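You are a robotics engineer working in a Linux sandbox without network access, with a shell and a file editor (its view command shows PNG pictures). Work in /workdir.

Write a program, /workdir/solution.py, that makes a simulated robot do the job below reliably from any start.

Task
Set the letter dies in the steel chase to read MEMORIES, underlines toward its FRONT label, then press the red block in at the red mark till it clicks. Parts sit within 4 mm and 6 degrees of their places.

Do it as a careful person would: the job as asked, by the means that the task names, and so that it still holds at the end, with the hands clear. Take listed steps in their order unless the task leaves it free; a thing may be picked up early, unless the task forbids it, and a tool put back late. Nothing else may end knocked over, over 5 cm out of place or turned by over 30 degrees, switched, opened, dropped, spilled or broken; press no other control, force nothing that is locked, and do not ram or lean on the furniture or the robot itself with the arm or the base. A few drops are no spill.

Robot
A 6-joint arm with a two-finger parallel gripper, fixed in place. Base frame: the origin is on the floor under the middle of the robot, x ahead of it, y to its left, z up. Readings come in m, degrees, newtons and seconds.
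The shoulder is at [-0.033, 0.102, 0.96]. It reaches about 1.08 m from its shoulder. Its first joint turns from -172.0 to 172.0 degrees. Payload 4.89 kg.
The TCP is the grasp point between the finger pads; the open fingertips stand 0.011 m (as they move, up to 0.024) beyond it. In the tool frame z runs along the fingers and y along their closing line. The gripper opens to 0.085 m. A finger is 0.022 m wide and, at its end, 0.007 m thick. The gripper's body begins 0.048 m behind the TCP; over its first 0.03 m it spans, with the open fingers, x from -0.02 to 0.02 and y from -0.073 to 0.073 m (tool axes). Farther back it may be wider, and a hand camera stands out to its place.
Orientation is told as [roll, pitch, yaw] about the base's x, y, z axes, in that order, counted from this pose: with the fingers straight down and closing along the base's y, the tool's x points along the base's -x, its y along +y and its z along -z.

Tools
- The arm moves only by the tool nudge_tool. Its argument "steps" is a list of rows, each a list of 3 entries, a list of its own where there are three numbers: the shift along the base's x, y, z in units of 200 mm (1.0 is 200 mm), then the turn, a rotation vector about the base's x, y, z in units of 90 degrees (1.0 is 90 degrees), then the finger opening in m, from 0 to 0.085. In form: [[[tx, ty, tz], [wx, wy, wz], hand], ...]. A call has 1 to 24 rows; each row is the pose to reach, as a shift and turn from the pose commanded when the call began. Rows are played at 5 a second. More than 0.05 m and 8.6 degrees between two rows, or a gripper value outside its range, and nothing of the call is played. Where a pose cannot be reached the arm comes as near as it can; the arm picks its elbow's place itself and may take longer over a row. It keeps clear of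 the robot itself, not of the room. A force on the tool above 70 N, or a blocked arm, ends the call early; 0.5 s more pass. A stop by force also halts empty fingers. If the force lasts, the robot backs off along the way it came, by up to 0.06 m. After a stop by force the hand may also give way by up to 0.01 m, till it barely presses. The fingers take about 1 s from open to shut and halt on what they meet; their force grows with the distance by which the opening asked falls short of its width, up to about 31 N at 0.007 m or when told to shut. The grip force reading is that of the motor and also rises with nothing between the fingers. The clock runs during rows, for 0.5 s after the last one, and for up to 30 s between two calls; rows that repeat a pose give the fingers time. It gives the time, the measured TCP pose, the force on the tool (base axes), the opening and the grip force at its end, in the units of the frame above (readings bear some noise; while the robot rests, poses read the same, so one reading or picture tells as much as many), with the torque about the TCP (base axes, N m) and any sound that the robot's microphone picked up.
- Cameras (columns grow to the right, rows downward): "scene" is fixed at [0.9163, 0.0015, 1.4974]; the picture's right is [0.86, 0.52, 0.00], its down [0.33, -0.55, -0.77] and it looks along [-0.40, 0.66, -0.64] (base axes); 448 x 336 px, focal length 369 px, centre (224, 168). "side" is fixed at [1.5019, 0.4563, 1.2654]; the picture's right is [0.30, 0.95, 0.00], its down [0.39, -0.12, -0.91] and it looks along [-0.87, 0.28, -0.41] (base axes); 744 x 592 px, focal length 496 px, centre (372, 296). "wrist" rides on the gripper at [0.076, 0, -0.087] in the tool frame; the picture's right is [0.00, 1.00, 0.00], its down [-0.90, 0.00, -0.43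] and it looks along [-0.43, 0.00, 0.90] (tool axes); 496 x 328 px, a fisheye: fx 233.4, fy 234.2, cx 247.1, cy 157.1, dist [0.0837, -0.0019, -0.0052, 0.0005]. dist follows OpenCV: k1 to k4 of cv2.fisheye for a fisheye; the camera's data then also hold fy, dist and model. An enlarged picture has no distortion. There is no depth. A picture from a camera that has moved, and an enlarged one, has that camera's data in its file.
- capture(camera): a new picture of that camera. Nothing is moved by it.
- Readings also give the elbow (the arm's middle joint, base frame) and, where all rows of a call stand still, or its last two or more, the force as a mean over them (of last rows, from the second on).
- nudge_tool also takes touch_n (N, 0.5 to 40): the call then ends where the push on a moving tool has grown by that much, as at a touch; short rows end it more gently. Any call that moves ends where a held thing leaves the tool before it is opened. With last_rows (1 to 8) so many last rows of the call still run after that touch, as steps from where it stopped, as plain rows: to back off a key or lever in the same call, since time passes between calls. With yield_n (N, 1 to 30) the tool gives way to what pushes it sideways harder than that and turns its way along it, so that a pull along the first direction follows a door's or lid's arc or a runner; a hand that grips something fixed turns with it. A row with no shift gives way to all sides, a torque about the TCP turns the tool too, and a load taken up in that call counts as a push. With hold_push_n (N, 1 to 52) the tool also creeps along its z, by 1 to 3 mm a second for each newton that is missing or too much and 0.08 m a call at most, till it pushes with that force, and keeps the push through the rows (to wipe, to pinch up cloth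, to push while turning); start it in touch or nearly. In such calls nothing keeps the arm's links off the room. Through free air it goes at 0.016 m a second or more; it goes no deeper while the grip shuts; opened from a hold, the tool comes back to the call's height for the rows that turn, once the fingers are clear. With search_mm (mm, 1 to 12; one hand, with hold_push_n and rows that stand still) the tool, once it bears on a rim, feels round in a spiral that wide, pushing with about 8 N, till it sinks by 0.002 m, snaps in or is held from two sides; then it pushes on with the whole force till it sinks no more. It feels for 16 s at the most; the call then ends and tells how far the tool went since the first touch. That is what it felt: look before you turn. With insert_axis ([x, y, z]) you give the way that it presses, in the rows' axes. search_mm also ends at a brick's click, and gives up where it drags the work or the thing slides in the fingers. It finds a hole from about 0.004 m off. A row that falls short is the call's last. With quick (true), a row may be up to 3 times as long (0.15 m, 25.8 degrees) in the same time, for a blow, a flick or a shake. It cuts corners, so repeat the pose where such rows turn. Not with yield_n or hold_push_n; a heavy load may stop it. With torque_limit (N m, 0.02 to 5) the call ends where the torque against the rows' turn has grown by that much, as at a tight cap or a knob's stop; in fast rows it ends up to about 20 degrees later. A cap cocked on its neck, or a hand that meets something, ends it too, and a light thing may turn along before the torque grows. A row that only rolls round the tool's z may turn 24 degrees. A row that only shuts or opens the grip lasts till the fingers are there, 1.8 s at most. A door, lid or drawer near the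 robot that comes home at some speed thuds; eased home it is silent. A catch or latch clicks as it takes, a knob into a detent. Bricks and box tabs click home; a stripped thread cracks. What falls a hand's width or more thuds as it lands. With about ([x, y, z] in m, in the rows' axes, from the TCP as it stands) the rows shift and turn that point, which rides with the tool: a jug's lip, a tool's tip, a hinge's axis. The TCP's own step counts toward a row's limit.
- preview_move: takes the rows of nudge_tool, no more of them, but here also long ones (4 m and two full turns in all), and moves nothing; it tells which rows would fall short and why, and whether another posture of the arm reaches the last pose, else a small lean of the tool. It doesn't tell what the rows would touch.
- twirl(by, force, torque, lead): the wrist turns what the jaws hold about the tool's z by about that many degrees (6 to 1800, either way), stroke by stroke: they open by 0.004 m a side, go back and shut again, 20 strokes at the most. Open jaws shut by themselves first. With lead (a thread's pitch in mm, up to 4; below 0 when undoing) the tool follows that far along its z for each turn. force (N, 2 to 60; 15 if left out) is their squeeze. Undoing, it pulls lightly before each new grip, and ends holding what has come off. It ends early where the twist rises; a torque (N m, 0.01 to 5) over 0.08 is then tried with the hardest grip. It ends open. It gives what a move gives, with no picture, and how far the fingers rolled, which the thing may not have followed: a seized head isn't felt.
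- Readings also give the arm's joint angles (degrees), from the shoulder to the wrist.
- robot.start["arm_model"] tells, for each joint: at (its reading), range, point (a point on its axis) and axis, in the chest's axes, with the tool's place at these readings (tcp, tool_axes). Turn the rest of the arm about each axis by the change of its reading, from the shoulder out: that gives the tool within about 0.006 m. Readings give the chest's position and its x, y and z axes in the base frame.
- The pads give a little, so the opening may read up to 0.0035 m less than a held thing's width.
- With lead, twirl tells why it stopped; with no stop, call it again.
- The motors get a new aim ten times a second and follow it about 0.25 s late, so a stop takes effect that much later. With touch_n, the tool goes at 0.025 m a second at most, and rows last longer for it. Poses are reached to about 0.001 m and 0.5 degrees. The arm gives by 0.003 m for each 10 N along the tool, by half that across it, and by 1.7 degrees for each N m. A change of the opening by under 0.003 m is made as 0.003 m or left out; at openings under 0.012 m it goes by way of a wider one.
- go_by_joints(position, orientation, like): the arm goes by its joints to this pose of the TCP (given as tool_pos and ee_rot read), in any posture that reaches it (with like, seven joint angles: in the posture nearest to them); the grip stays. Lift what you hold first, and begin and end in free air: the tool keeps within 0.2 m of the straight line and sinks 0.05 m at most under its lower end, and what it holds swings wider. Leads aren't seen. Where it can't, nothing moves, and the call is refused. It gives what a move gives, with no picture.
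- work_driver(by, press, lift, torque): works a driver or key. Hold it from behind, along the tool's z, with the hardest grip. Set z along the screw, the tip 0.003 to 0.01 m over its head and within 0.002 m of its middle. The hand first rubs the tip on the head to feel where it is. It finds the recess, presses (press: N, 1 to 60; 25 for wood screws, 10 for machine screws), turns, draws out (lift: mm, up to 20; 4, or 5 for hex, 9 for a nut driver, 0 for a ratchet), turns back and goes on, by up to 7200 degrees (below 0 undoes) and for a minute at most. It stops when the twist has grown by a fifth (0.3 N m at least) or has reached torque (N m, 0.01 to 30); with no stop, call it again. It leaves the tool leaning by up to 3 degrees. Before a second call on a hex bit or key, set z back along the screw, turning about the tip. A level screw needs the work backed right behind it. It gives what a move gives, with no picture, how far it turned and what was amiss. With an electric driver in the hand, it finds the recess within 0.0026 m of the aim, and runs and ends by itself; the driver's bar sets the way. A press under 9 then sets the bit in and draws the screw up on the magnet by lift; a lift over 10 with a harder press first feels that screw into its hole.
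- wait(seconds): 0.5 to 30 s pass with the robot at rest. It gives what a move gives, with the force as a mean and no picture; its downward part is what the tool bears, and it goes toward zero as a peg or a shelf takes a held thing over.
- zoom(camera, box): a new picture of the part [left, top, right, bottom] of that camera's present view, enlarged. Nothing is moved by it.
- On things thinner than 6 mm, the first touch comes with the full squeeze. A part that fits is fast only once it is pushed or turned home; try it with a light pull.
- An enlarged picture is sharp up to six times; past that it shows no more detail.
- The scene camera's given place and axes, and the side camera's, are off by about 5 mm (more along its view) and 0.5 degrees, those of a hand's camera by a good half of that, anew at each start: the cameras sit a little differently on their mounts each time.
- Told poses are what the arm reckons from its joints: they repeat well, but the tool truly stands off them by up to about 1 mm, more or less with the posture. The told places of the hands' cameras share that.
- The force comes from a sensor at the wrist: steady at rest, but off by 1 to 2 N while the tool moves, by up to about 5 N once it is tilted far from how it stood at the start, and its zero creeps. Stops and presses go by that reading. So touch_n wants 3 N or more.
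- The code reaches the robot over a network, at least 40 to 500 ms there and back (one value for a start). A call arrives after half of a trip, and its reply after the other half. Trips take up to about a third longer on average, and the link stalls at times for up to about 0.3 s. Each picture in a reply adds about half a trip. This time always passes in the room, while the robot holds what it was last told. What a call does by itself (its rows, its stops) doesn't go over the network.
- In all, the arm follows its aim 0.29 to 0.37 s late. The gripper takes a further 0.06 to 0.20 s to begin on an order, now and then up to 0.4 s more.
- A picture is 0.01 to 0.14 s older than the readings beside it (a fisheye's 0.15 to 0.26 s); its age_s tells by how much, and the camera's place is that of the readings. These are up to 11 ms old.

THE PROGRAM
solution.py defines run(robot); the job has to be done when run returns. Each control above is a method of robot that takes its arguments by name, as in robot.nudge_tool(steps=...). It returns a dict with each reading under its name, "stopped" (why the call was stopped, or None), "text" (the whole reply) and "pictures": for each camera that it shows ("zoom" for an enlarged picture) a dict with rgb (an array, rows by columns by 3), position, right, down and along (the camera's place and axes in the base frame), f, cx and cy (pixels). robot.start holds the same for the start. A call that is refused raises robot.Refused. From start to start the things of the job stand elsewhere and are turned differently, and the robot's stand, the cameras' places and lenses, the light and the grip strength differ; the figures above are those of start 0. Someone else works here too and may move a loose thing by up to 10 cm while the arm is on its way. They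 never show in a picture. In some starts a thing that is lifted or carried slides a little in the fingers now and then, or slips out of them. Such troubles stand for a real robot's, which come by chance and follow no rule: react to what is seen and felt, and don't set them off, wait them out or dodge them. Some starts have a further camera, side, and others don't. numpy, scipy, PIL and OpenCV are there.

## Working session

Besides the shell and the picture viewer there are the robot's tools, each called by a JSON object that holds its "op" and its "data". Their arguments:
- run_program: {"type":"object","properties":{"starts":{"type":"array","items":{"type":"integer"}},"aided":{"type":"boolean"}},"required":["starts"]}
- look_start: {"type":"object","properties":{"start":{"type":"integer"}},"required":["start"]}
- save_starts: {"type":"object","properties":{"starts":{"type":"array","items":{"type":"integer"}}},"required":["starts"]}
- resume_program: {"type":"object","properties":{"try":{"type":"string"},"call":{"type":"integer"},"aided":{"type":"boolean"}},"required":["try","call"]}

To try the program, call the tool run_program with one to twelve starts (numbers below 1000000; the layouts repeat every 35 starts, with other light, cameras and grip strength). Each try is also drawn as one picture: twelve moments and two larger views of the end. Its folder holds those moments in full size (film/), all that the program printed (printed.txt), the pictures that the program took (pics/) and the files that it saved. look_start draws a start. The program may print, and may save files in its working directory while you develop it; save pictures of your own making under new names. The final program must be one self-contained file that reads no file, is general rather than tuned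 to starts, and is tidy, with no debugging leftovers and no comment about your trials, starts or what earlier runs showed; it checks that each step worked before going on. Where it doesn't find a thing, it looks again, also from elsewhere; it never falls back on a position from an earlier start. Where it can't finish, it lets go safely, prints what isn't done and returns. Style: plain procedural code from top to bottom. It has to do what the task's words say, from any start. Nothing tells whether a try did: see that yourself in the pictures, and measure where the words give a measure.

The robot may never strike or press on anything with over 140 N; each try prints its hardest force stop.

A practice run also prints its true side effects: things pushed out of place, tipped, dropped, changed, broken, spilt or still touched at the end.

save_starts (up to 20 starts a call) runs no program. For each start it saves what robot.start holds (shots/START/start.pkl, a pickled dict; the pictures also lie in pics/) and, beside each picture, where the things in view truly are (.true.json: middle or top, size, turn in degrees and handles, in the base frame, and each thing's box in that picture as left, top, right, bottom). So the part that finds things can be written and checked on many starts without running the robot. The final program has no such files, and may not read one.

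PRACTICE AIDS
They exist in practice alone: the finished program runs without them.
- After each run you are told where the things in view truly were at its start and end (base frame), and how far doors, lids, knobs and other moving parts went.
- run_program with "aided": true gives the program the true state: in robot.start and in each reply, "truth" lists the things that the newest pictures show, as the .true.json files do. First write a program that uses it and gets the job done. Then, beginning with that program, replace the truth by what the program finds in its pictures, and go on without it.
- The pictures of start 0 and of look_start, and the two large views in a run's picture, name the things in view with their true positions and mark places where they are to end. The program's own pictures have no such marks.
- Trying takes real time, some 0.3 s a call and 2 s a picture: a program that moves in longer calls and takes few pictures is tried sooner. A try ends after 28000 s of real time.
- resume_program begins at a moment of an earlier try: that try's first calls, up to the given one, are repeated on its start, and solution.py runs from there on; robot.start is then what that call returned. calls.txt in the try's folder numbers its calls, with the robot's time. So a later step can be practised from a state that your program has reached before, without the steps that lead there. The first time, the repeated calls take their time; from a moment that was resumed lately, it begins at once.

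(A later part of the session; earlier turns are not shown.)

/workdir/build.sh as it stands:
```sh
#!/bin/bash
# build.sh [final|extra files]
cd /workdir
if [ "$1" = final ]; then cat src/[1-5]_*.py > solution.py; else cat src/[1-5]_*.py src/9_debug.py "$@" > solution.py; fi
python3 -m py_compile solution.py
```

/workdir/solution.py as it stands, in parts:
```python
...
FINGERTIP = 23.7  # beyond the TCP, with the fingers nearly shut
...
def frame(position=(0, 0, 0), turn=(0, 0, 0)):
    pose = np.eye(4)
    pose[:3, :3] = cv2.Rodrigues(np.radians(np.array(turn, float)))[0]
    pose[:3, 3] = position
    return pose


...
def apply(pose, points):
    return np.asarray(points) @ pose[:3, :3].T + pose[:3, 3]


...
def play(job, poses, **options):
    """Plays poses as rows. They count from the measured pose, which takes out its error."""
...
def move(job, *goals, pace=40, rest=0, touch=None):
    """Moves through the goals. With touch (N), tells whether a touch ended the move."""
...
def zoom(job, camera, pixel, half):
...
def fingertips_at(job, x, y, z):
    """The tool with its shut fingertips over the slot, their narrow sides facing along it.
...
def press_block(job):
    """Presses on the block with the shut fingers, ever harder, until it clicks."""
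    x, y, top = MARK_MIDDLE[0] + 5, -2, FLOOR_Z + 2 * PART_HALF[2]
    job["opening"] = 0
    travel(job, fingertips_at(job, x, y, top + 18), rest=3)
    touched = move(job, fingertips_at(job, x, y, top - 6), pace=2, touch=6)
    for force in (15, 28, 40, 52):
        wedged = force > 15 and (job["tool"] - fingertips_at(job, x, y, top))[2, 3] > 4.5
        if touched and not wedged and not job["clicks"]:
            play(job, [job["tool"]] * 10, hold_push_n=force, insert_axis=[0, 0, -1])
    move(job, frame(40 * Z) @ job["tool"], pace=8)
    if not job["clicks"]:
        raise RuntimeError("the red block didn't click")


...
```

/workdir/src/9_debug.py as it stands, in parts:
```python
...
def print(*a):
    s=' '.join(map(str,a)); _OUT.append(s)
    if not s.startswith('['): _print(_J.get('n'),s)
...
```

View /workdir/ends020.jpg

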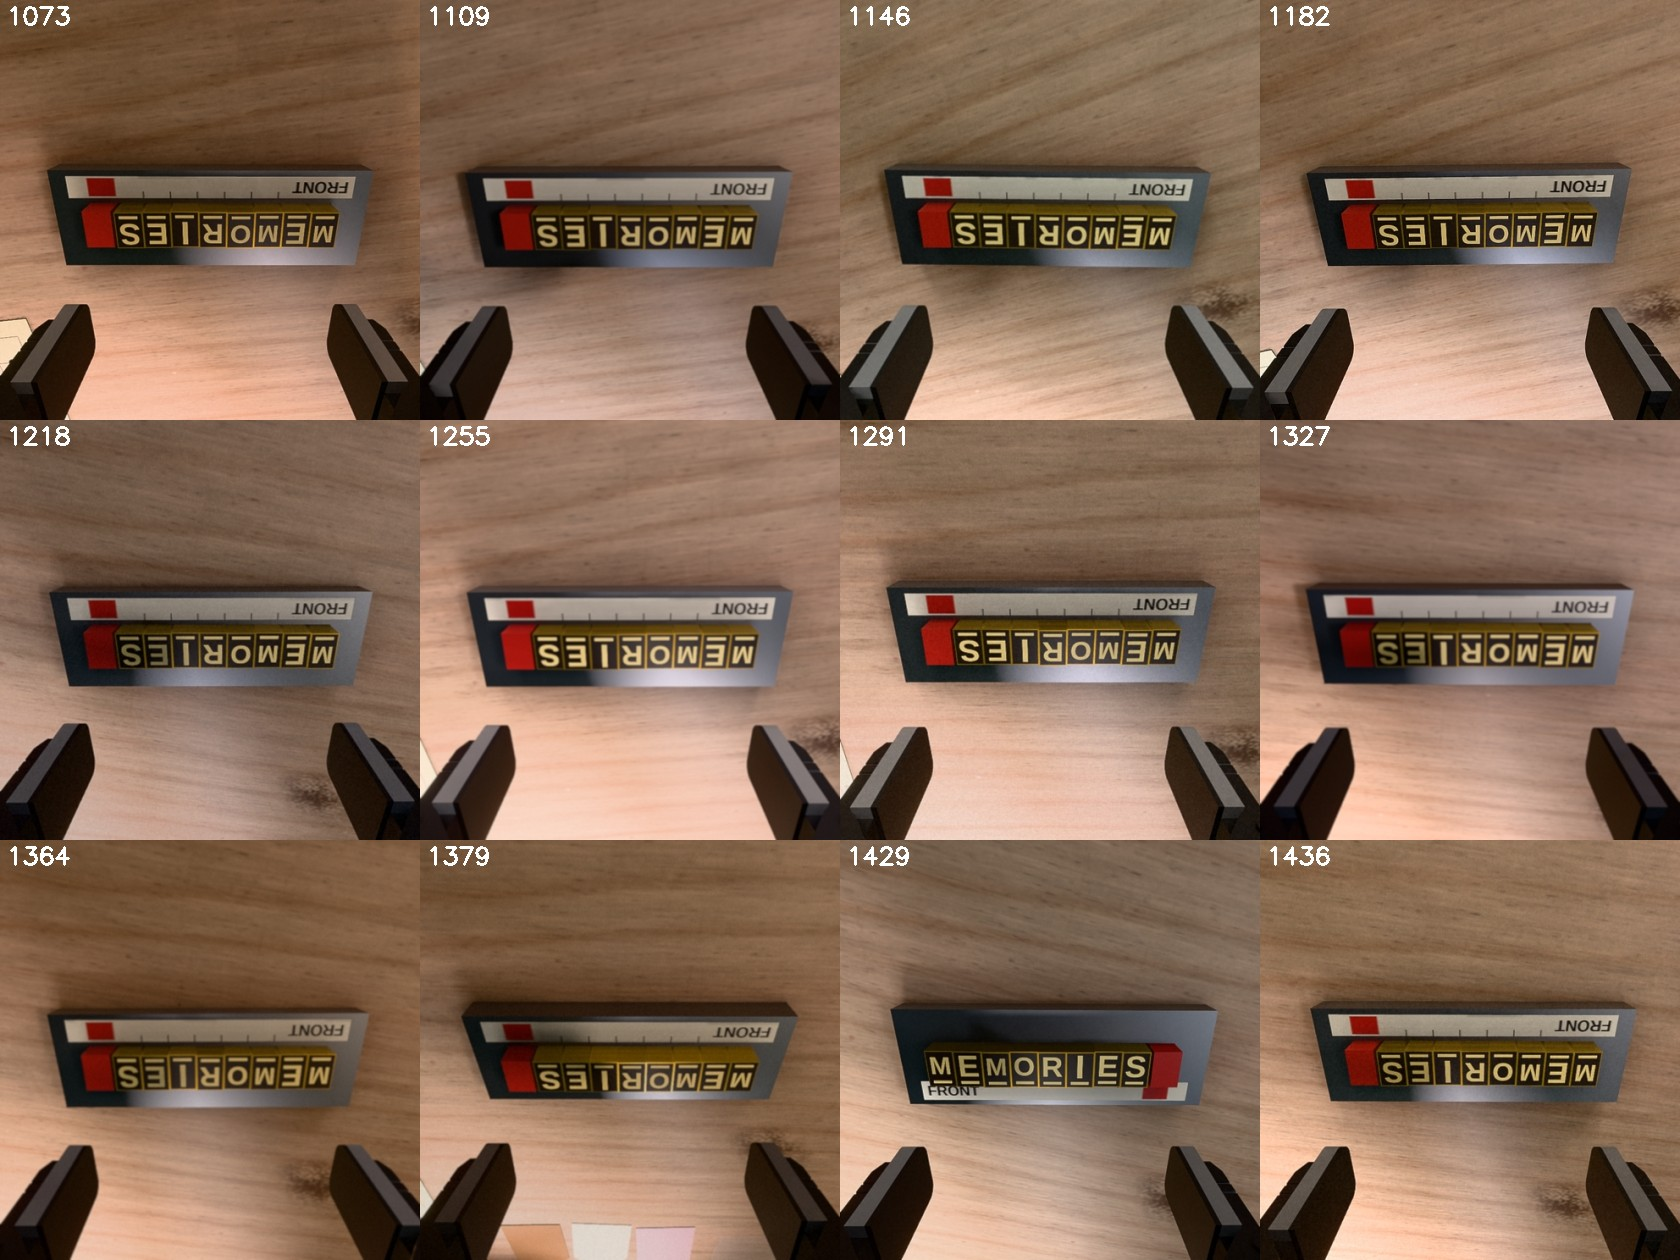

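```bash
cd /workdir && python - <<'E'
import glob,cv2,numpy as np
rows=[]
for d in ('runs/020_start1109','runs/020_start1436'):
    fs=sorted(glob.glob(d+'/pics/*_zoom.png'),key=lambda f:int(f.split('/')[-1].split('_')[0]))
    rows.append(np.hstack([cv2.resize(cv2.imread(f),(380,380),interpolation=cv2.INTER_AREA) for f in fs[-8:-3]]))
cv2.imwrite('noclick020.jpg',np.vstack(rows),[1,90])
E
cat src/9_debug.py | head -80
```

```text
# DEBUG
import time as _t
_J={}
def _p(pose,ref=None):
    if pose is None: return None
    q=pose if ref is None else inv(ref)@pose
    return f"{np.round(q[:3,3],1).tolist()} {np.round(Rotation.from_matrix(q[:3,:3]).as_euler('xyz',degrees=True),1).tolist()}"
def _wrap(name,fmt):
    f=globals()[name]
    def g(*a,**k):
        t0=_t.process_time(); r=f(*a,**k); s=fmt(a,k,r)
        if s: print(f"[{_J.get('n',0)} {_J.get('t',0)}s] {name} {s} cpu {_t.process_time()-t0:.1f}")
        return r
    globals()[name]=g
import warnings; warnings.filterwarnings('ignore',message='Gimbal')
_note=note
def note(job,reply):
    _J['job']=job; _J['t']=reply['time']; _J['r']=reply; _note(job,reply)
    if 'n' not in _J:
        _J['n']=0; rb=job['robot']
        class P:
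            def __getattr__(s,k):
                v=getattr(rb,k)
                if k in('start','Refused'): return v
                def c(**kw):
                    r=v(**kw); _J['n']+=1; _J['truth']=r.get('truth'); return r
                return c
        job['robot']=P()
    for l in reply['text'].split('\n'):
        if not l.startswith(('time','tool_pos','ee_rot','wrist_','mean force','width','gripper_f','joint','elbow','chest')) and 'changed by as much' not in l and 'stops so far' not in l: print('   TEXT',_J['n'],l)
def _pl(a,k,r):
    if k:
        j=a[0]; return f"{k} stop={bool(r)} tool {_p(j['tool']@frame(turn=180*Y),j['chase'])} F {np.round(np.array(_J['r']['wrist_force'])@j['chase'][:3,:3],1).tolist()}"+(f" part {_p(j['tool']@j['held']['pose'],j['chase'])}" if j['held'] else '')
_wrap('play',_pl)
_wrap('spot_chase',lambda a,k,r:f"{r[0]:.2f} {_p(r[1])}")
_wrap('fit_edges',lambda a,k,r:f"{a[2]} met {r[1]:.2f} {_p(r[0])}" if a[2] is None and a[3][0]!=20 and r[1]<.7 else '')
_wrap('chase_in',lambda a,k,r:_p(r) and f"{_p(r)} met {fit_edges([a[0]],r,None,[20,1,1,0,0,1],(1.5,))[1]:.2f}")
_wrap('fit_mount',lambda a,k,r:f"{_p(r[0])} {_p(r[1])} {r[2]:.2f}")
_wrap('search_solid',lambda a,k,r:f"{a[1]} n={len(a[0])} {r[1]:.0f} {_p(r[0][0],a[2])}")
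_wrap('inspect_solid',lambda a,k,r:f"{a[1]} {r and _p(r['pose'],a[0]['chase'])}")
_wrap('survey',lambda a,k,r:str([(p['kind'],np.round(p['pose'][:2,3]).tolist(),round(heading(p['pose'][:3,0]))) for p in a[0]['parts'] if 'seat' not in p]))
_wrap('check_row',lambda a,k,r:str([(p['kind'],_p(p['pose'],a[0]['chase'])) for p in sorted(a[0]['parts'],key=lambda p:p.get('seat',99)) if over_chase(a[0],p['pose'][:3,3])][-2:])+f" row {len(dies_in_row(a[0]))}")
_wrap('choose_grip',lambda a,k,r:f"{a[1]['kind']} {_p(a[1]['pose'])} -> "+(f"grip {_p(r['grip']@frame(turn=180*Y))} w{r['width']} o{r['opening']} goal {_p(r['goal'],a[0]['chase'])}" if r else 'None'))
_wrap('set_fingers',lambda a,k,r:a[1]==0 and f"{a[0]['width']:.1f}")
_wrap('measure_held',lambda a,k,r:f"{_p(frame(turn=180*Y)@a[0]['held']['pose'])}")
import sys as _s, copy as _c, pickle as _pk
_L=[]; _zoom=zoom
def zoom(job,*a):
    v=_zoom(job,*a); f=_s._getframe(1); names=[]
    while f and len(names)<8: names.append(f.f_code.co_name); f=f.f_back
    loc=_s._getframe(1).f_locals
    _L.append(dict(n=_J['n'],truth=_J.get('truth'),case=_J.get('case'),who=names,target=loc.get('target'),job=_c.deepcopy({k:x for k,x in job.items() if k not in('robot','lens')}),
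        view={k:x for k,x in v.items() if k not in('rgb','hidden','depth')},jpg=cv2.imencode('.jpg',np.uint8(v['rgb'])[...,::-1],[cv2.IMWRITE_JPEG_QUALITY,98,cv2.IMWRITE_JPEG_SAMPLING_FACTOR,0x111111])[1],hid=cv2.imencode('.png',np.uint8(v['hidden']))[1]))
    return v
_run=run
def run(robot):
    try: _run(robot)
    finally: _pk.dump(_L,open('looks.pkl','wb'))
_print=print; _OUT=[]
def print(*a):
    s=' '.join(map(str,a)); _OUT.append(s)
    if not s.startswith('['): _print(_J.get('n'),s)
_run2=run
def run(robot):
    if 'wrist' not in robot.start.get('pictures',{}):
        robot.nudge_tool(steps=[[[-.08*k,-.08*k,.09*k],[0,0,0],.085] for k in range(1,12)]); robot.start.update(robot.nudge_tool(steps=[[[-.12*k,-.01*k,0],[0,0,0],.085] for k in range(1,12)]))
        robot.start['pictures']={c:robot.capture(camera=c)['pictures'][c] for c in('wrist','scene')}
    try: _run2(robot)
    finally: open('log.txt','w').write('\n'.join(_OUT)+'\n')
```

View /workdir/noclick020.jpg

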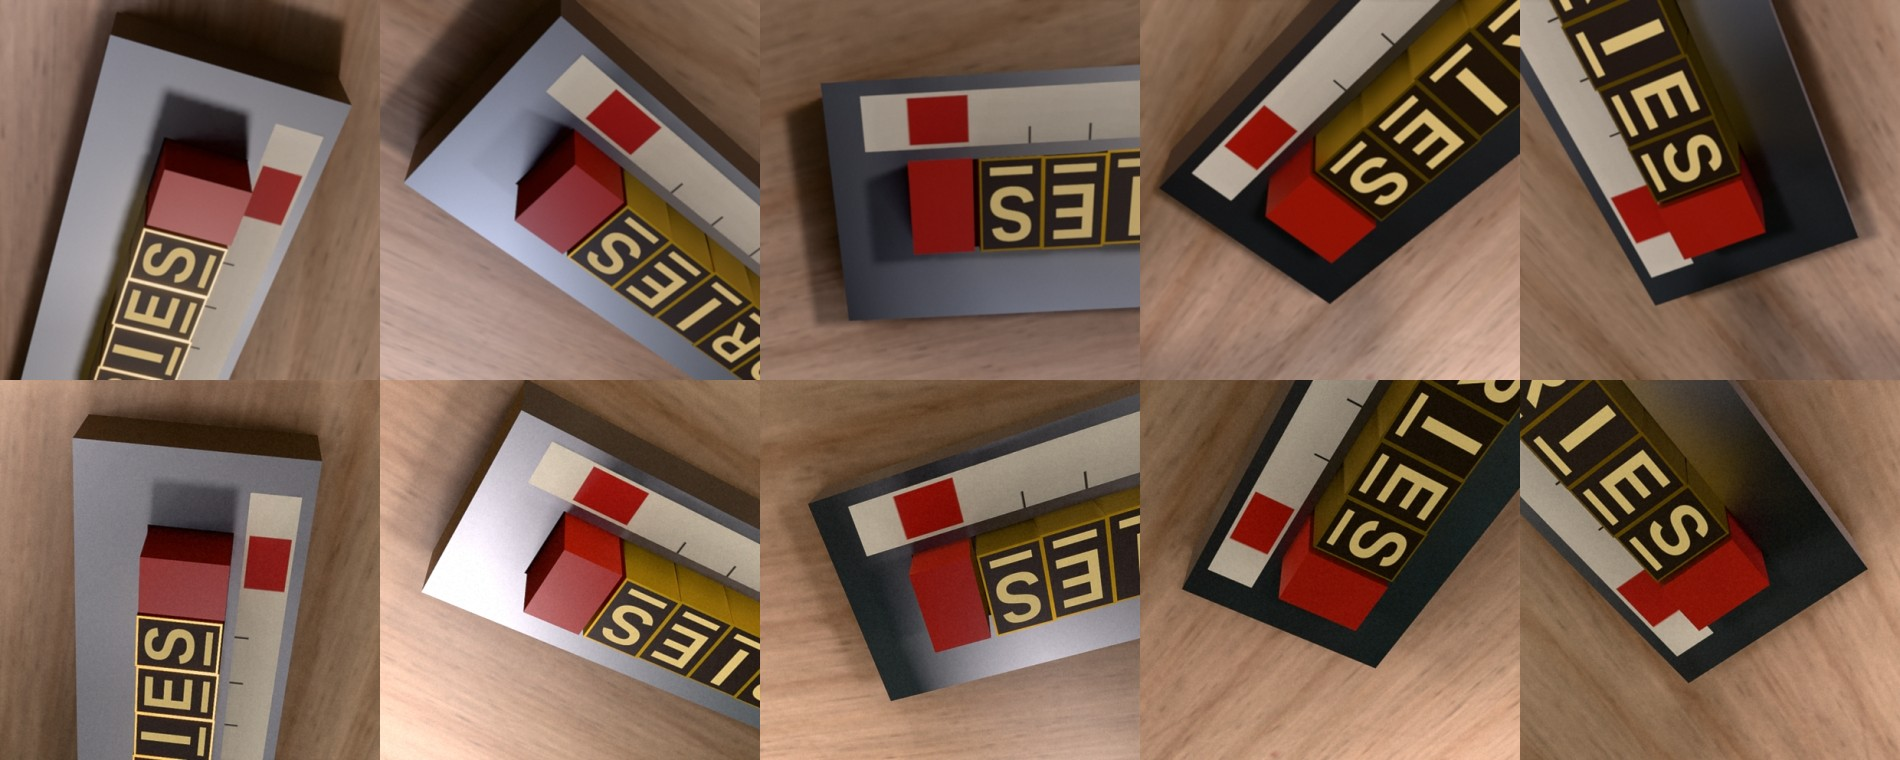

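```bash
cd /workdir && cat > probe_press.py <<'E'
import numpy as np
from scipy.spatial.transform import Rotation as R
def run(robot):
    def state(tag):
        r=robot.capture(camera='wrist')
        w=robot.wait(seconds=0.5)
        T=r['truth']
        if tag=='start': print([t for t in T if 'block' in str(t)])
        ch=[t for t in T if 'chase' in str(t)]
        if ch: state.ch=ch[0]
        ch=state.ch
        key='middle'; yaw=[v for k,v in ch.items() if 'turn' in k][0]
        Rc=R.from_euler('z',yaw,degrees=True); o=np.array(ch[key])*1000; o[2]=760
        loc=lambda p: np.round(Rc.inv().apply(np.array(p)*1000-o),1).tolist()
        Rt=R.from_euler('xyz',w['ee_rot'],degrees=True)
        tip=np.array(w['tool_pos'])+Rt.apply([0,0,-.0237])
        print(tag,'tip',loc(tip),'rot',np.round((Rc.inv()*Rt).as_euler('xyz',degrees=True),1),'F',np.round(Rc.inv().apply(w['wrist_force']),1),'M',np.round(Rc.inv().apply(w['wrist_torque']),3),'w',w['width'])
        print('   block',[loc(t[key]) for t in T if 'block' in str(t)],'dies',sorted(loc(t[key]) for t in T if 'letter die' in str(t))[-2:])
    state('start')
    r=robot.zoom(camera='wrist',box=[197,150,297,250])
    r=robot.nudge_tool(steps=[[[0,0,.04*k],[0,0,0],0] for k in range(1,5)]); print([l for l in r['text'].split('\n') if 'heard' in l])
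    state('lifted')
    r=robot.nudge_tool(steps=[[[0,0,-.01*k],[0,0,0],0] for k in range(1,22)],touch_n=6); print([l for l in r['text'].split('\n') if 'heard' in l])
    state('touch')
    for f in (15,28,40):
        r=robot.nudge_tool(steps=[[[0,0,0],[0,0,0],0]]*10,hold_push_n=f,insert_axis=[0,0,-1]); print([l for l in r['text'].split('\n') if 'heard' in l])
        state(f)
E
cp probe_press.py solution.py
```

```text
(no output)
```

{"op": "resume_program", "data": {"try": "020_start1109", "call": 203, "aided": true}}

```text
start 1109: the program crashed; ended at 446 s after 2 calls; force stops 0; side effects: quoin is still touched; picture: runs/021_start1109/film.png
truly, at the start (base frame, m): steel chase middle [0.764, 0.408, 0.769], turned -62.0 degrees; letter die middle [0.712, 0.242, 0.773], turned 17.0 degrees; letter die middle [0.656, 0.348, 0.773], turned -50.0 degrees; letter die middle [0.573, 0.495, 0.773], turned -9.0 degrees; letter die middle [0.689, 0.381, 0.773], turned 33.0 degrees; letter die middle [0.654, 0.416, 0.773], turned -80.0 degrees; letter die middle [0.731, 0.292, 0.773], turned -164.0 degrees; letter die middle [0.609, 0.391, 0.773], turned 75.0 degrees; letter die middle [0.596, 0.535, 0.773], turned 11.0 degrees; locking block middle [0.797, 0.244, 0.768], turned -84.0 degrees
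truly, at the end (base frame, m): steel chase middle [0.764, 0.408, 0.769], turned -62.0 degrees; letter die middle [0.733, 0.466, 0.781], turned -62.0 degrees; letter die middle [0.741, 0.452, 0.781], turned -62.0 degrees; letter die middle [0.748, 0.437, 0.781], turned -62.0 degrees; letter die middle [0.756, 0.424, 0.781], turned -62.0 degrees; letter die middle [0.764, 0.409, 0.781], turned -62.0 degrees; letter die middle [0.771, 0.395, 0.781], turned -62.0 degrees; letter die middle [0.779, 0.381, 0.781], turned -62.0 degrees; letter die middle [0.786, 0.367, 0.781], turned -62.0 degrees; locking block middle [0.795, 0.352, 0.782], turned 118.0 degrees; card tag middle [1.027, 0.585, 0.761], turned -54.0 degrees; card tag middle [1.077, 0.529, 0.761], turned -49.0 degrees; card tag middle [0.983, 0.648, 0.761], turned -48.0 degrees; card tag middle [1.176, 0.249, 0.825], turned -62.0 degrees; large tulle bow middle [1.158, 0.236, 0.956], its own corners [[1.187, 0.186, 0.947], [1.149, 0.245, 0.978], [1.137, 0.256, 0.924], [1.13, 0.282, 0.932]], 33% lying open; album cover middle [1.174, 0.192, 0.86], turned to 24.8 degrees (shut 0.0, open 255.0)
truly, parts that move: album cover turns from 0 (shut) to 255 (open) degrees: 24.8 at the start, 24.8 to 24.8 on the way, 24.8 at the end; striped album page turns from 0 (shut) to 255 (open) degrees: 9.3 at the start, 9.3 to 9.3 on the way, 9.3 at the end; flowered album page turns from 0 (shut) to 255 (open) degrees: 9.6 at the start, 9.6 to 9.6 on the way, 9.6 at the end
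[{'name': 'locking block', 'centre': [0.795, 0.352, 0.782], 'size': [0.016, 0.022, 0.026], 'yaw': 118.0, 'tilt': 6, 'foot_top_z': [0.768, 0.796]}]
Traceback (most recent call last):
  File "solution.py", line 19, in run
    state('start')
    ~~~~~^^^^^^^^^
  File "solution.py", line 12, in state
    key='middle'; yaw=[v for k,v in ch.items() if 'turn' in k][0]
                      ~~~~~~~~~~~~~~~~~~~~~~~~~~~~~~~~~~~~~~~~^^^
IndexError: list index out of range
```

```bash
cd /workdir && sed -i "s/key='middle'; yaw=.*/key='centre'; yaw=ch['yaw']/; s/\[loc(t\[key\]) for t in T if 'block' in str(t)\]/[(loc(t[key]),t.get('tilt')) for t in T if 'block' in str(t)]/" probe_press.py && cp probe_press.py solution.py
```

```text
(no output)
```

{"op": "resume_program", "data": {"try": "020_start1109", "call": 203, "aided": true}}

```text
start 1109: the program ran to its end; ended at 467 s after 18 calls; force stops 0; side effects: quoin is still touched; picture: runs/022_start1109/film.png
truly, at the start (base frame, m): steel chase middle [0.764, 0.408, 0.769], turned -62.0 degrees; letter die middle [0.712, 0.242, 0.773], turned 17.0 degrees; letter die middle [0.656, 0.348, 0.773], turned -50.0 degrees; letter die middle [0.573, 0.495, 0.773], turned -9.0 degrees; letter die middle [0.689, 0.381, 0.773], turned 33.0 degrees; letter die middle [0.654, 0.416, 0.773], turned -80.0 degrees; letter die middle [0.731, 0.292, 0.773], turned -164.0 degrees; letter die middle [0.609, 0.391, 0.773], turned 75.0 degrees; letter die middle [0.596, 0.535, 0.773], turned 11.0 degrees; locking block middle [0.797, 0.244, 0.768], turned -84.0 degrees
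truly, at the end (base frame, m): steel chase middle [0.764, 0.408, 0.769], turned -62.0 degrees; letter die middle [0.733, 0.466, 0.781], turned -62.0 degrees; letter die middle [0.741, 0.452, 0.781], turned -62.0 degrees; letter die middle [0.748, 0.437, 0.781], turned -62.0 degrees; letter die middle [0.756, 0.424, 0.781], turned -62.0 degrees; letter die middle [0.764, 0.409, 0.781], turned -62.0 degrees; letter die middle [0.771, 0.395, 0.781], turned -62.0 degrees; letter die middle [0.779, 0.381, 0.781], turned -62.0 degrees; letter die middle [0.786, 0.367, 0.781], turned -62.0 degrees; locking block middle [0.796, 0.352, 0.782], turned 118.0 degrees; card tag middle [1.027, 0.585, 0.761], turned -54.0 degrees; card tag middle [1.077, 0.529, 0.761], turned -49.0 degrees; card tag middle [0.983, 0.648, 0.761], turned -48.0 degrees; card tag middle [1.176, 0.249, 0.825], turned -62.0 degrees; large tulle bow middle [1.158, 0.236, 0.956], its own corners [[1.187, 0.186, 0.947], [1.149, 0.245, 0.978], [1.137, 0.256, 0.924], [1.13, 0.282, 0.932]], 33% lying open; album cover middle [1.174, 0.192, 0.86], turned to 24.8 degrees (shut 0.0, open 255.0)
truly, parts that move: album cover turns from 0 (shut) to 255 (open) degrees: 24.8 at the start, 24.8 to 24.8 on the way, 24.8 at the end
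[{'name': 'locking block', 'centre': [0.795, 0.352, 0.782], 'size': [0.016, 0.022, 0.026], 'yaw': 118.0, 'tilt': 6, 'foot_top_z': [0.768, 0.796]}]
start tip [70.3, 8.2, 34.8] rot [ 4.8  0.  -0. ] F [-1.2 -7.5 52. ] M [-0.409  0.297  0.03 ] w 0.0
   block [([64.0, 1.1, 22.0], 6)] dies [[30.9, 0.6, 21.0], [46.5, 0.2, 21.0]]
[]
lifted tip [69.9, 6.2, 37.2] rot [ 3.9 -0.1  0. ] F [-0.3  0.4 -0.7] M [-0.046 -0.044  0.   ] w 0.0
   block [([64.0, 1.1, 23.0], 0)] dies [[30.9, 0.6, 21.0], [46.5, 0.2, 21.0]]
[]
touch tip [69.8, 6.2, 36.0] rot [ 3.9 -0.1  0. ] F [0.1 0.5 0.5] M [-0.08  0.02  0.  ] w 0.0
   block [([64.0, 1.1, 23.0], 0)] dies [[30.9, 0.6, 21.0], [46.5, 0.2, 21.0]]
[]
15 tip [70.2, 7.4, 35.5] rot [ 4.4 -0.1 -0. ] F [-0.2  0.5 14.9] M [-0.074  0.096  0.   ] w 0.0
   block [([64.9, 0.6, 22.0], 4)] dies [[30.9, 0.6, 21.0], [46.5, 0.2, 21.0]]
[]
28 tip [70.6, 7.8, 34.9] rot [ 4.6 -0.1 -0.1] F [-0.7 -1.3 27.1] M [-0.159  0.085 -0.05 ] w 0.0
   block [([64.0, 1.1, 22.0], 6)] dies [[30.9, 0.6, 21.0], [46.5, 0.2, 21.0]]
[]
40 tip [70.6, 7.9, 34.8] rot [ 4.7 -0.1 -0.1] F [-1.2 -4.9 39.9] M [-0.238  0.149 -0.03 ] w 0.0
   block [([64.0, 1.1, 22.0], 6)] dies [[30.9, 0.6, 21.0], [46.5, 0.2, 21.0]]
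```

```bash
cd /workdir && cat > probe_press.py <<'E'
import numpy as np
from scipy.spatial.transform import Rotation as R
def run(robot):
    T=robot.start.get('truth') or []
    if not any('block' in t['name'] for t in T) or not any('chase' in t['name'] for t in T):
        T=robot.capture(camera='wrist')['truth']
    ch=[t for t in T if 'chase' in t['name']][0]
    Rc=R.from_euler('z',ch['yaw'],degrees=True); o=np.array(ch['centre'])*1000; o[2]=760
    loc=lambda p: np.round(Rc.inv().apply(np.array(p)*1000-o),1).tolist()
    def state(tag,w):
        T=w.get('truth') or []
        Rt=R.from_euler('xyz',w['ee_rot'],degrees=True)
        tip=np.array(w['tool_pos'])+Rt.apply([0,0,-.0237])
        print(tag,'tip',loc(tip),'rot',np.round((Rc.inv()*Rt).as_euler('xyz',degrees=True),1),'F',np.round(Rc.inv().apply(w['wrist_force']),1),'block',[(loc(t['centre']),t.get('tilt')) for t in T if 'block' in t['name']],[l for l in w['text'].split('\n') if 'heard' in l])
        return tip
    tip=contact=state('touch',robot.start)
    for f in (15,28,40,52):
        d=(tip-contact)*[1,1,0]
        r=robot.nudge_tool(steps=[[(-d/.2).tolist(),[0,0,0],0]]*10,hold_push_n=f,insert_axis=[0,0,-1])
        tip=state(f,r)
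        if 'snap' in r['text'] or 'click' in r['text']: break
    state('lifted',robot.nudge_tool(steps=[[[0,0,.04*k],[0,0,0],0] for k in range(1,8)]))
E
cp probe_press.py solution.py; for s in 1379 1429 1327 1255; do echo $s; tail -15 runs/020_start$s/calls.txt | tr '\n' ';'; echo; done
```

```text
1379
234 488.1 s nudge_tool;235 490.7 s nudge_tool;236 491.9 s nudge_tool;237 492.9 s nudge_tool;238 494.7 s nudge_tool;239 498.4 s nudge_tool;240 501.1 s nudge_tool;241 504.0 s nudge_tool;242 506.0 s nudge_tool;243 509.6 s nudge_tool;244 509.7 s zoom;245 513.3 s nudge_tool;246 513.5 s zoom;247 519.1 s nudge_tool;248 519.2 s zoom;
1429
219 550.0 s nudge_tool;220 552.2 s nudge_tool;221 553.8 s nudge_tool;222 555.1 s nudge_tool;223 557.2 s nudge_tool;224 560.6 s nudge_tool;225 563.7 s nudge_tool;226 566.8 s nudge_tool;227 569.2 s nudge_tool;228 573.1 s nudge_tool;229 573.6 s zoom;230 578.0 s nudge_tool;231 578.4 s zoom;232 584.1 s nudge_tool;233 584.6 s zoom;
1327
286 602.7 s nudge_tool;287 604.0 s nudge_tool;288 605.2 s nudge_tool;289 606.2 s nudge_tool;290 608.0 s nudge_tool;291 611.5 s nudge_tool;292 614.4 s nudge_tool;293 617.2 s nudge_tool;294 619.2 s nudge_tool;295 622.8 s nudge_tool;296 623.0 s zoom;297 626.7 s nudge_tool;298 626.9 s zoom;299 632.1 s nudge_tool;300 632.3 s zoom;
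1255
189 437.3 s nudge_tool;190 440.6 s nudge_tool;191 442.1 s nudge_tool;192 443.7 s nudge_tool;193 445.0 s nudge_tool;194 447.0 s nudge_tool;195 450.7 s nudge_tool;196 453.8 s nudge_tool;197 456.1 s nudge_tool;198 459.7 s nudge_tool;199 460.1 s zoom;200 464.2 s nudge_tool;201 464.6 s zoom;202 470.4 s nudge_tool;203 470.8 s zoom;
```

{"op": "resume_program", "data": {"try": "020_start1109", "call": 199, "aided": true}}

```text
start 1109: the program ran to its end; ended at 441 s after 3 calls; force stops 0; side effects: none; picture: runs/023_start1109/film.png
truly, at the start (base frame, m): steel chase middle [0.764, 0.408, 0.769], turned -62.0 degrees; letter die middle [0.712, 0.242, 0.773], turned 17.0 degrees; letter die middle [0.656, 0.348, 0.773], turned -50.0 degrees; letter die middle [0.573, 0.495, 0.773], turned -9.0 degrees; letter die middle [0.689, 0.381, 0.773], turned 33.0 degrees; letter die middle [0.654, 0.416, 0.773], turned -80.0 degrees; letter die middle [0.731, 0.292, 0.773], turned -164.0 degrees; letter die middle [0.609, 0.391, 0.773], turned 75.0 degrees; letter die middle [0.596, 0.535, 0.773], turned 11.0 degrees; locking block middle [0.797, 0.244, 0.768], turned -84.0 degrees
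truly, at the end (base frame, m): steel chase middle [0.764, 0.408, 0.769], turned -62.0 degrees; letter die middle [0.733, 0.466, 0.781], turned -62.0 degrees; letter die middle [0.741, 0.452, 0.781], turned -62.0 degrees; letter die middle [0.748, 0.437, 0.781], turned -62.0 degrees; letter die middle [0.756, 0.424, 0.781], turned -62.0 degrees; letter die middle [0.763, 0.409, 0.781], turned -62.0 degrees; letter die middle [0.771, 0.395, 0.781], turned -62.0 degrees; letter die middle [0.779, 0.381, 0.781], turned -62.0 degrees; letter die middle [0.786, 0.367, 0.781], turned -62.0 degrees; locking block middle [0.795, 0.351, 0.781], turned 118.0 degrees; card tag middle [1.027, 0.585, 0.761], turned -54.0 degrees; card tag middle [1.077, 0.529, 0.761], turned -49.0 degrees; card tag middle [0.983, 0.648, 0.761], turned -48.0 degrees; large tulle bow middle [1.158, 0.236, 0.956], its own corners [[1.187, 0.186, 0.947], [1.149, 0.245, 0.978], [1.137, 0.256, 0.924], [1.13, 0.282, 0.932]], 33% lying open; card tag middle [1.176, 0.249, 0.825], turned -62.0 degrees; large tulle bow knot middle [1.168, 0.238, 0.954], turned to 0.0 degrees (shut 0.0, open 188.0)
truly, parts that move: album cover turns from 0 (shut) to 255 (open) degrees: 24.8 at the start, 24.8 to 24.8 on the way, 24.8 at the end; striped album page turns from 0 (shut) to 255 (open) degrees: 9.3 at the start, 9.3 to 9.3 on the way, 9.3 at the end; flowered album page turns from 0 (shut) to 255 (open) degrees: 9.6 at the start, 9.6 to 9.6 on the way, 9.6 at the end; large tulle bow knot turns from 0 (shut) to 188 (open) degrees: 0 at the start, 0 to 0 on the way, 0 at the end
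touch tip [69.8, 6.3, 36.1] rot [ 3.9 -0.1  0. ] F [0.5 0.2 0.8] block [([64.0, 1.1, 23.0], 0)] []
15 tip [70.3, 7.7, 35.4] rot [ 4.4 -0.1 -0. ] F [ 0.1  1.1 14.6] block [([64.9, 0.6, 22.0], 5)] []
28 tip [69.9, 6.6, 34.6] rot [ 4.6 -0.1 -0. ] F [-0.8 -1.4 28.8] block [([64.9, 0.6, 21.0], 1)] ['heard: snap']
lifted tip [69.2, 4.5, 74.2] rot [ 3.9 -0.1  0. ] F [-0.3 -0.4 -1.5] block [([64.9, 0.6, 21.0], 0)] []
```

{"op": "resume_program", "data": {"try": "020_start1436", "call": 190, "aided": true}}

```text
start 1436: the program ran to its end; ended at 391 s after 3 calls; force stops 0; side effects: none; picture: runs/024_start1436/film.png
truly, at the start (base frame, m): steel chase middle [0.768, 0.544, 0.769], turned -40.0 degrees; letter die middle [0.831, 0.419, 0.773], turned -55.0 degrees; letter die middle [0.657, 0.458, 0.773], turned -73.0 degrees; letter die middle [0.615, 0.672, 0.773], turned -44.0 degrees; letter die middle [0.811, 0.385, 0.773], turned 59.0 degrees; letter die middle [0.634, 0.56, 0.773], turned 58.0 degrees; letter die middle [0.876, 0.468, 0.773], turned -130.0 degrees; letter die middle [0.608, 0.481, 0.773], turned 156.0 degrees; letter die middle [0.627, 0.626, 0.773], turned 5.0 degrees; locking block middle [0.739, 0.436, 0.768], turned -43.0 degrees
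truly, at the end (base frame, m): steel chase middle [0.768, 0.544, 0.769], turned -40.0 degrees; letter die middle [0.718, 0.587, 0.781], turned -40.0 degrees; letter die middle [0.73, 0.576, 0.781], turned -40.0 degrees; letter die middle [0.742, 0.566, 0.781], turned -40.0 degrees; letter die middle [0.754, 0.555, 0.781], turned -40.0 degrees; letter die middle [0.767, 0.545, 0.781], turned -40.0 degrees; letter die middle [0.779, 0.535, 0.781], turned -40.0 degrees; letter die middle [0.791, 0.524, 0.781], turned -40.0 degrees; letter die middle [0.803, 0.514, 0.781], turned -40.0 degrees; locking block middle [0.817, 0.502, 0.781], turned 140.0 degrees; card tag middle [1.033, 0.717, 0.761], turned -50.0 degrees; card tag middle [1.086, 0.664, 0.761], turned -45.0 degrees; card tag middle [0.986, 0.777, 0.761], turned -44.0 degrees; large tulle bow middle [1.186, 0.377, 0.956], its own corners [[1.217, 0.328, 0.947], [1.176, 0.385, 0.978], [1.163, 0.395, 0.924], [1.154, 0.42, 0.932]], 33% lying open; tulle piece middle [0.916, 0.87, 0.763], its own corners [[0.845, 0.879, 0.76], [0.923, 0.805, 0.76], [0.984, 0.859, 0.76], [0.906, 0.933, 0.76]], 100% lying open; card tag middle [1.202, 0.39, 0.825], turned -58.0 degrees
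truly, parts that move: large tulle bow knot turns from 0 (shut) to 188 (open) degrees: 0 at the start, 0 to 0 on the way, 0 at the end; album cover turns from 0 (shut) to 255 (open) degrees: 24.8 at the start, 24.8 to 24.8 on the way, 24.8 at the end; striped album page turns from 0 (shut) to 255 (open) degrees: 9.3 at the start, 9.3 to 9.3 on the way, 9.3 at the end
touch tip [69.9, 4.5, 36.1] rot [ 3.7 -0.1 -0.4] F [0.2 0.1 1.7] block [([63.9, 0.1, 23.0], 0)] []
15 tip [70.3, 5.9, 35.9] rot [ 4.1 -0.2 -0.4] F [-0.3 -0.3 14.7] block [([63.9, 0.1, 22.0], 4)] []
28 tip [70.3, 4.6, 34.8] rot [ 4.4 -0.3 -0.3] F [ 0.3 -1.1 26.8] block [([64.5, -0.7, 21.0], 0)] ['heard: snap']
lifted tip [69.8, 3.2, 73.6] rot [ 3.7 -0.2 -0.4] F [-0.1  0.3 -0.2] block [([64.5, -0.7, 21.0], 0)] []
```

```bash
cd /workdir && cp -r src src_020 && python - <<'E'
import glob
old='''    touched = move(job, fingertips_at(job, x, y, top - 6), pace=2, touch=6)
    for force in (15, 28, 40, 52):
        wedged = force > 15 and (job["tool"] - fingertips_at(job, x, y, top))[2, 3] > 4.5
        if touched and not wedged and not job["clicks"]:
            play(job, [job["tool"]] * 10, hold_push_n=force, insert_axis=[0, 0, -1])
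'''
new='''    touched = move(job, fingertips_at(job, x, y, top - 6), pace=2, touch=6)
    contact = apply(job["tool"], FINGERTIP * Z)
    for force in (15, 28, 40, 52):
        wedged = force > 15 and (job["tool"] - fingertips_at(job, x, y, top))[2, 3] > 4.5
        if touched and not wedged and not job["clicks"]:
            # The arm gives sideways under the push, which would cock the block in the slot.
            drift = (apply(job["tool"], FINGERTIP * Z) - contact) * [1, 1, 0]
            play(job, [frame(-drift) @ job["tool"]] * 10, hold_push_n=force, insert_axis=[0, 0, -1])
'''
n=0
for f in glob.glob('src/[1-5]_*.py'):
    s=open(f).read()
    if old in s: open(f,'w').write(s.replace(old,new)); n+=1
print(n)
E
./build.sh final && diff solution.py final_020.py; awk 'length>100{print FILENAME": "FNR": "length}' solution.py; grep -n -i -E "debug|harness|truth|open\(|imwrite|pickle" solution.py
python -c "
L=[11,14,29,13,33,20,22,25,19,21,4,8]
print([l+35*(57+i) for i,l in enumerate(L)])"
```

```text
1
1317d1316
<     contact = apply(job["tool"], FINGERTIP * Z)
1321,1323c1320
<             # The arm gives sideways under the push, which would cock the block in the slot.
<             drift = (apply(job["tool"], FINGERTIP * Z) - contact) * [1, 1, 0]
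<             play(job, [frame(-drift) @ job["tool"]] * 10, hold_push_n=force, insert_axis=[0, 0, -1])
---
>             play(job, [job["tool"]] * 10, hold_push_n=force, insert_axis=[0, 0, -1])
[2006, 2044, 2094, 2113, 2168, 2190, 2227, 2265, 2294, 2331, 2349, 2388]
```

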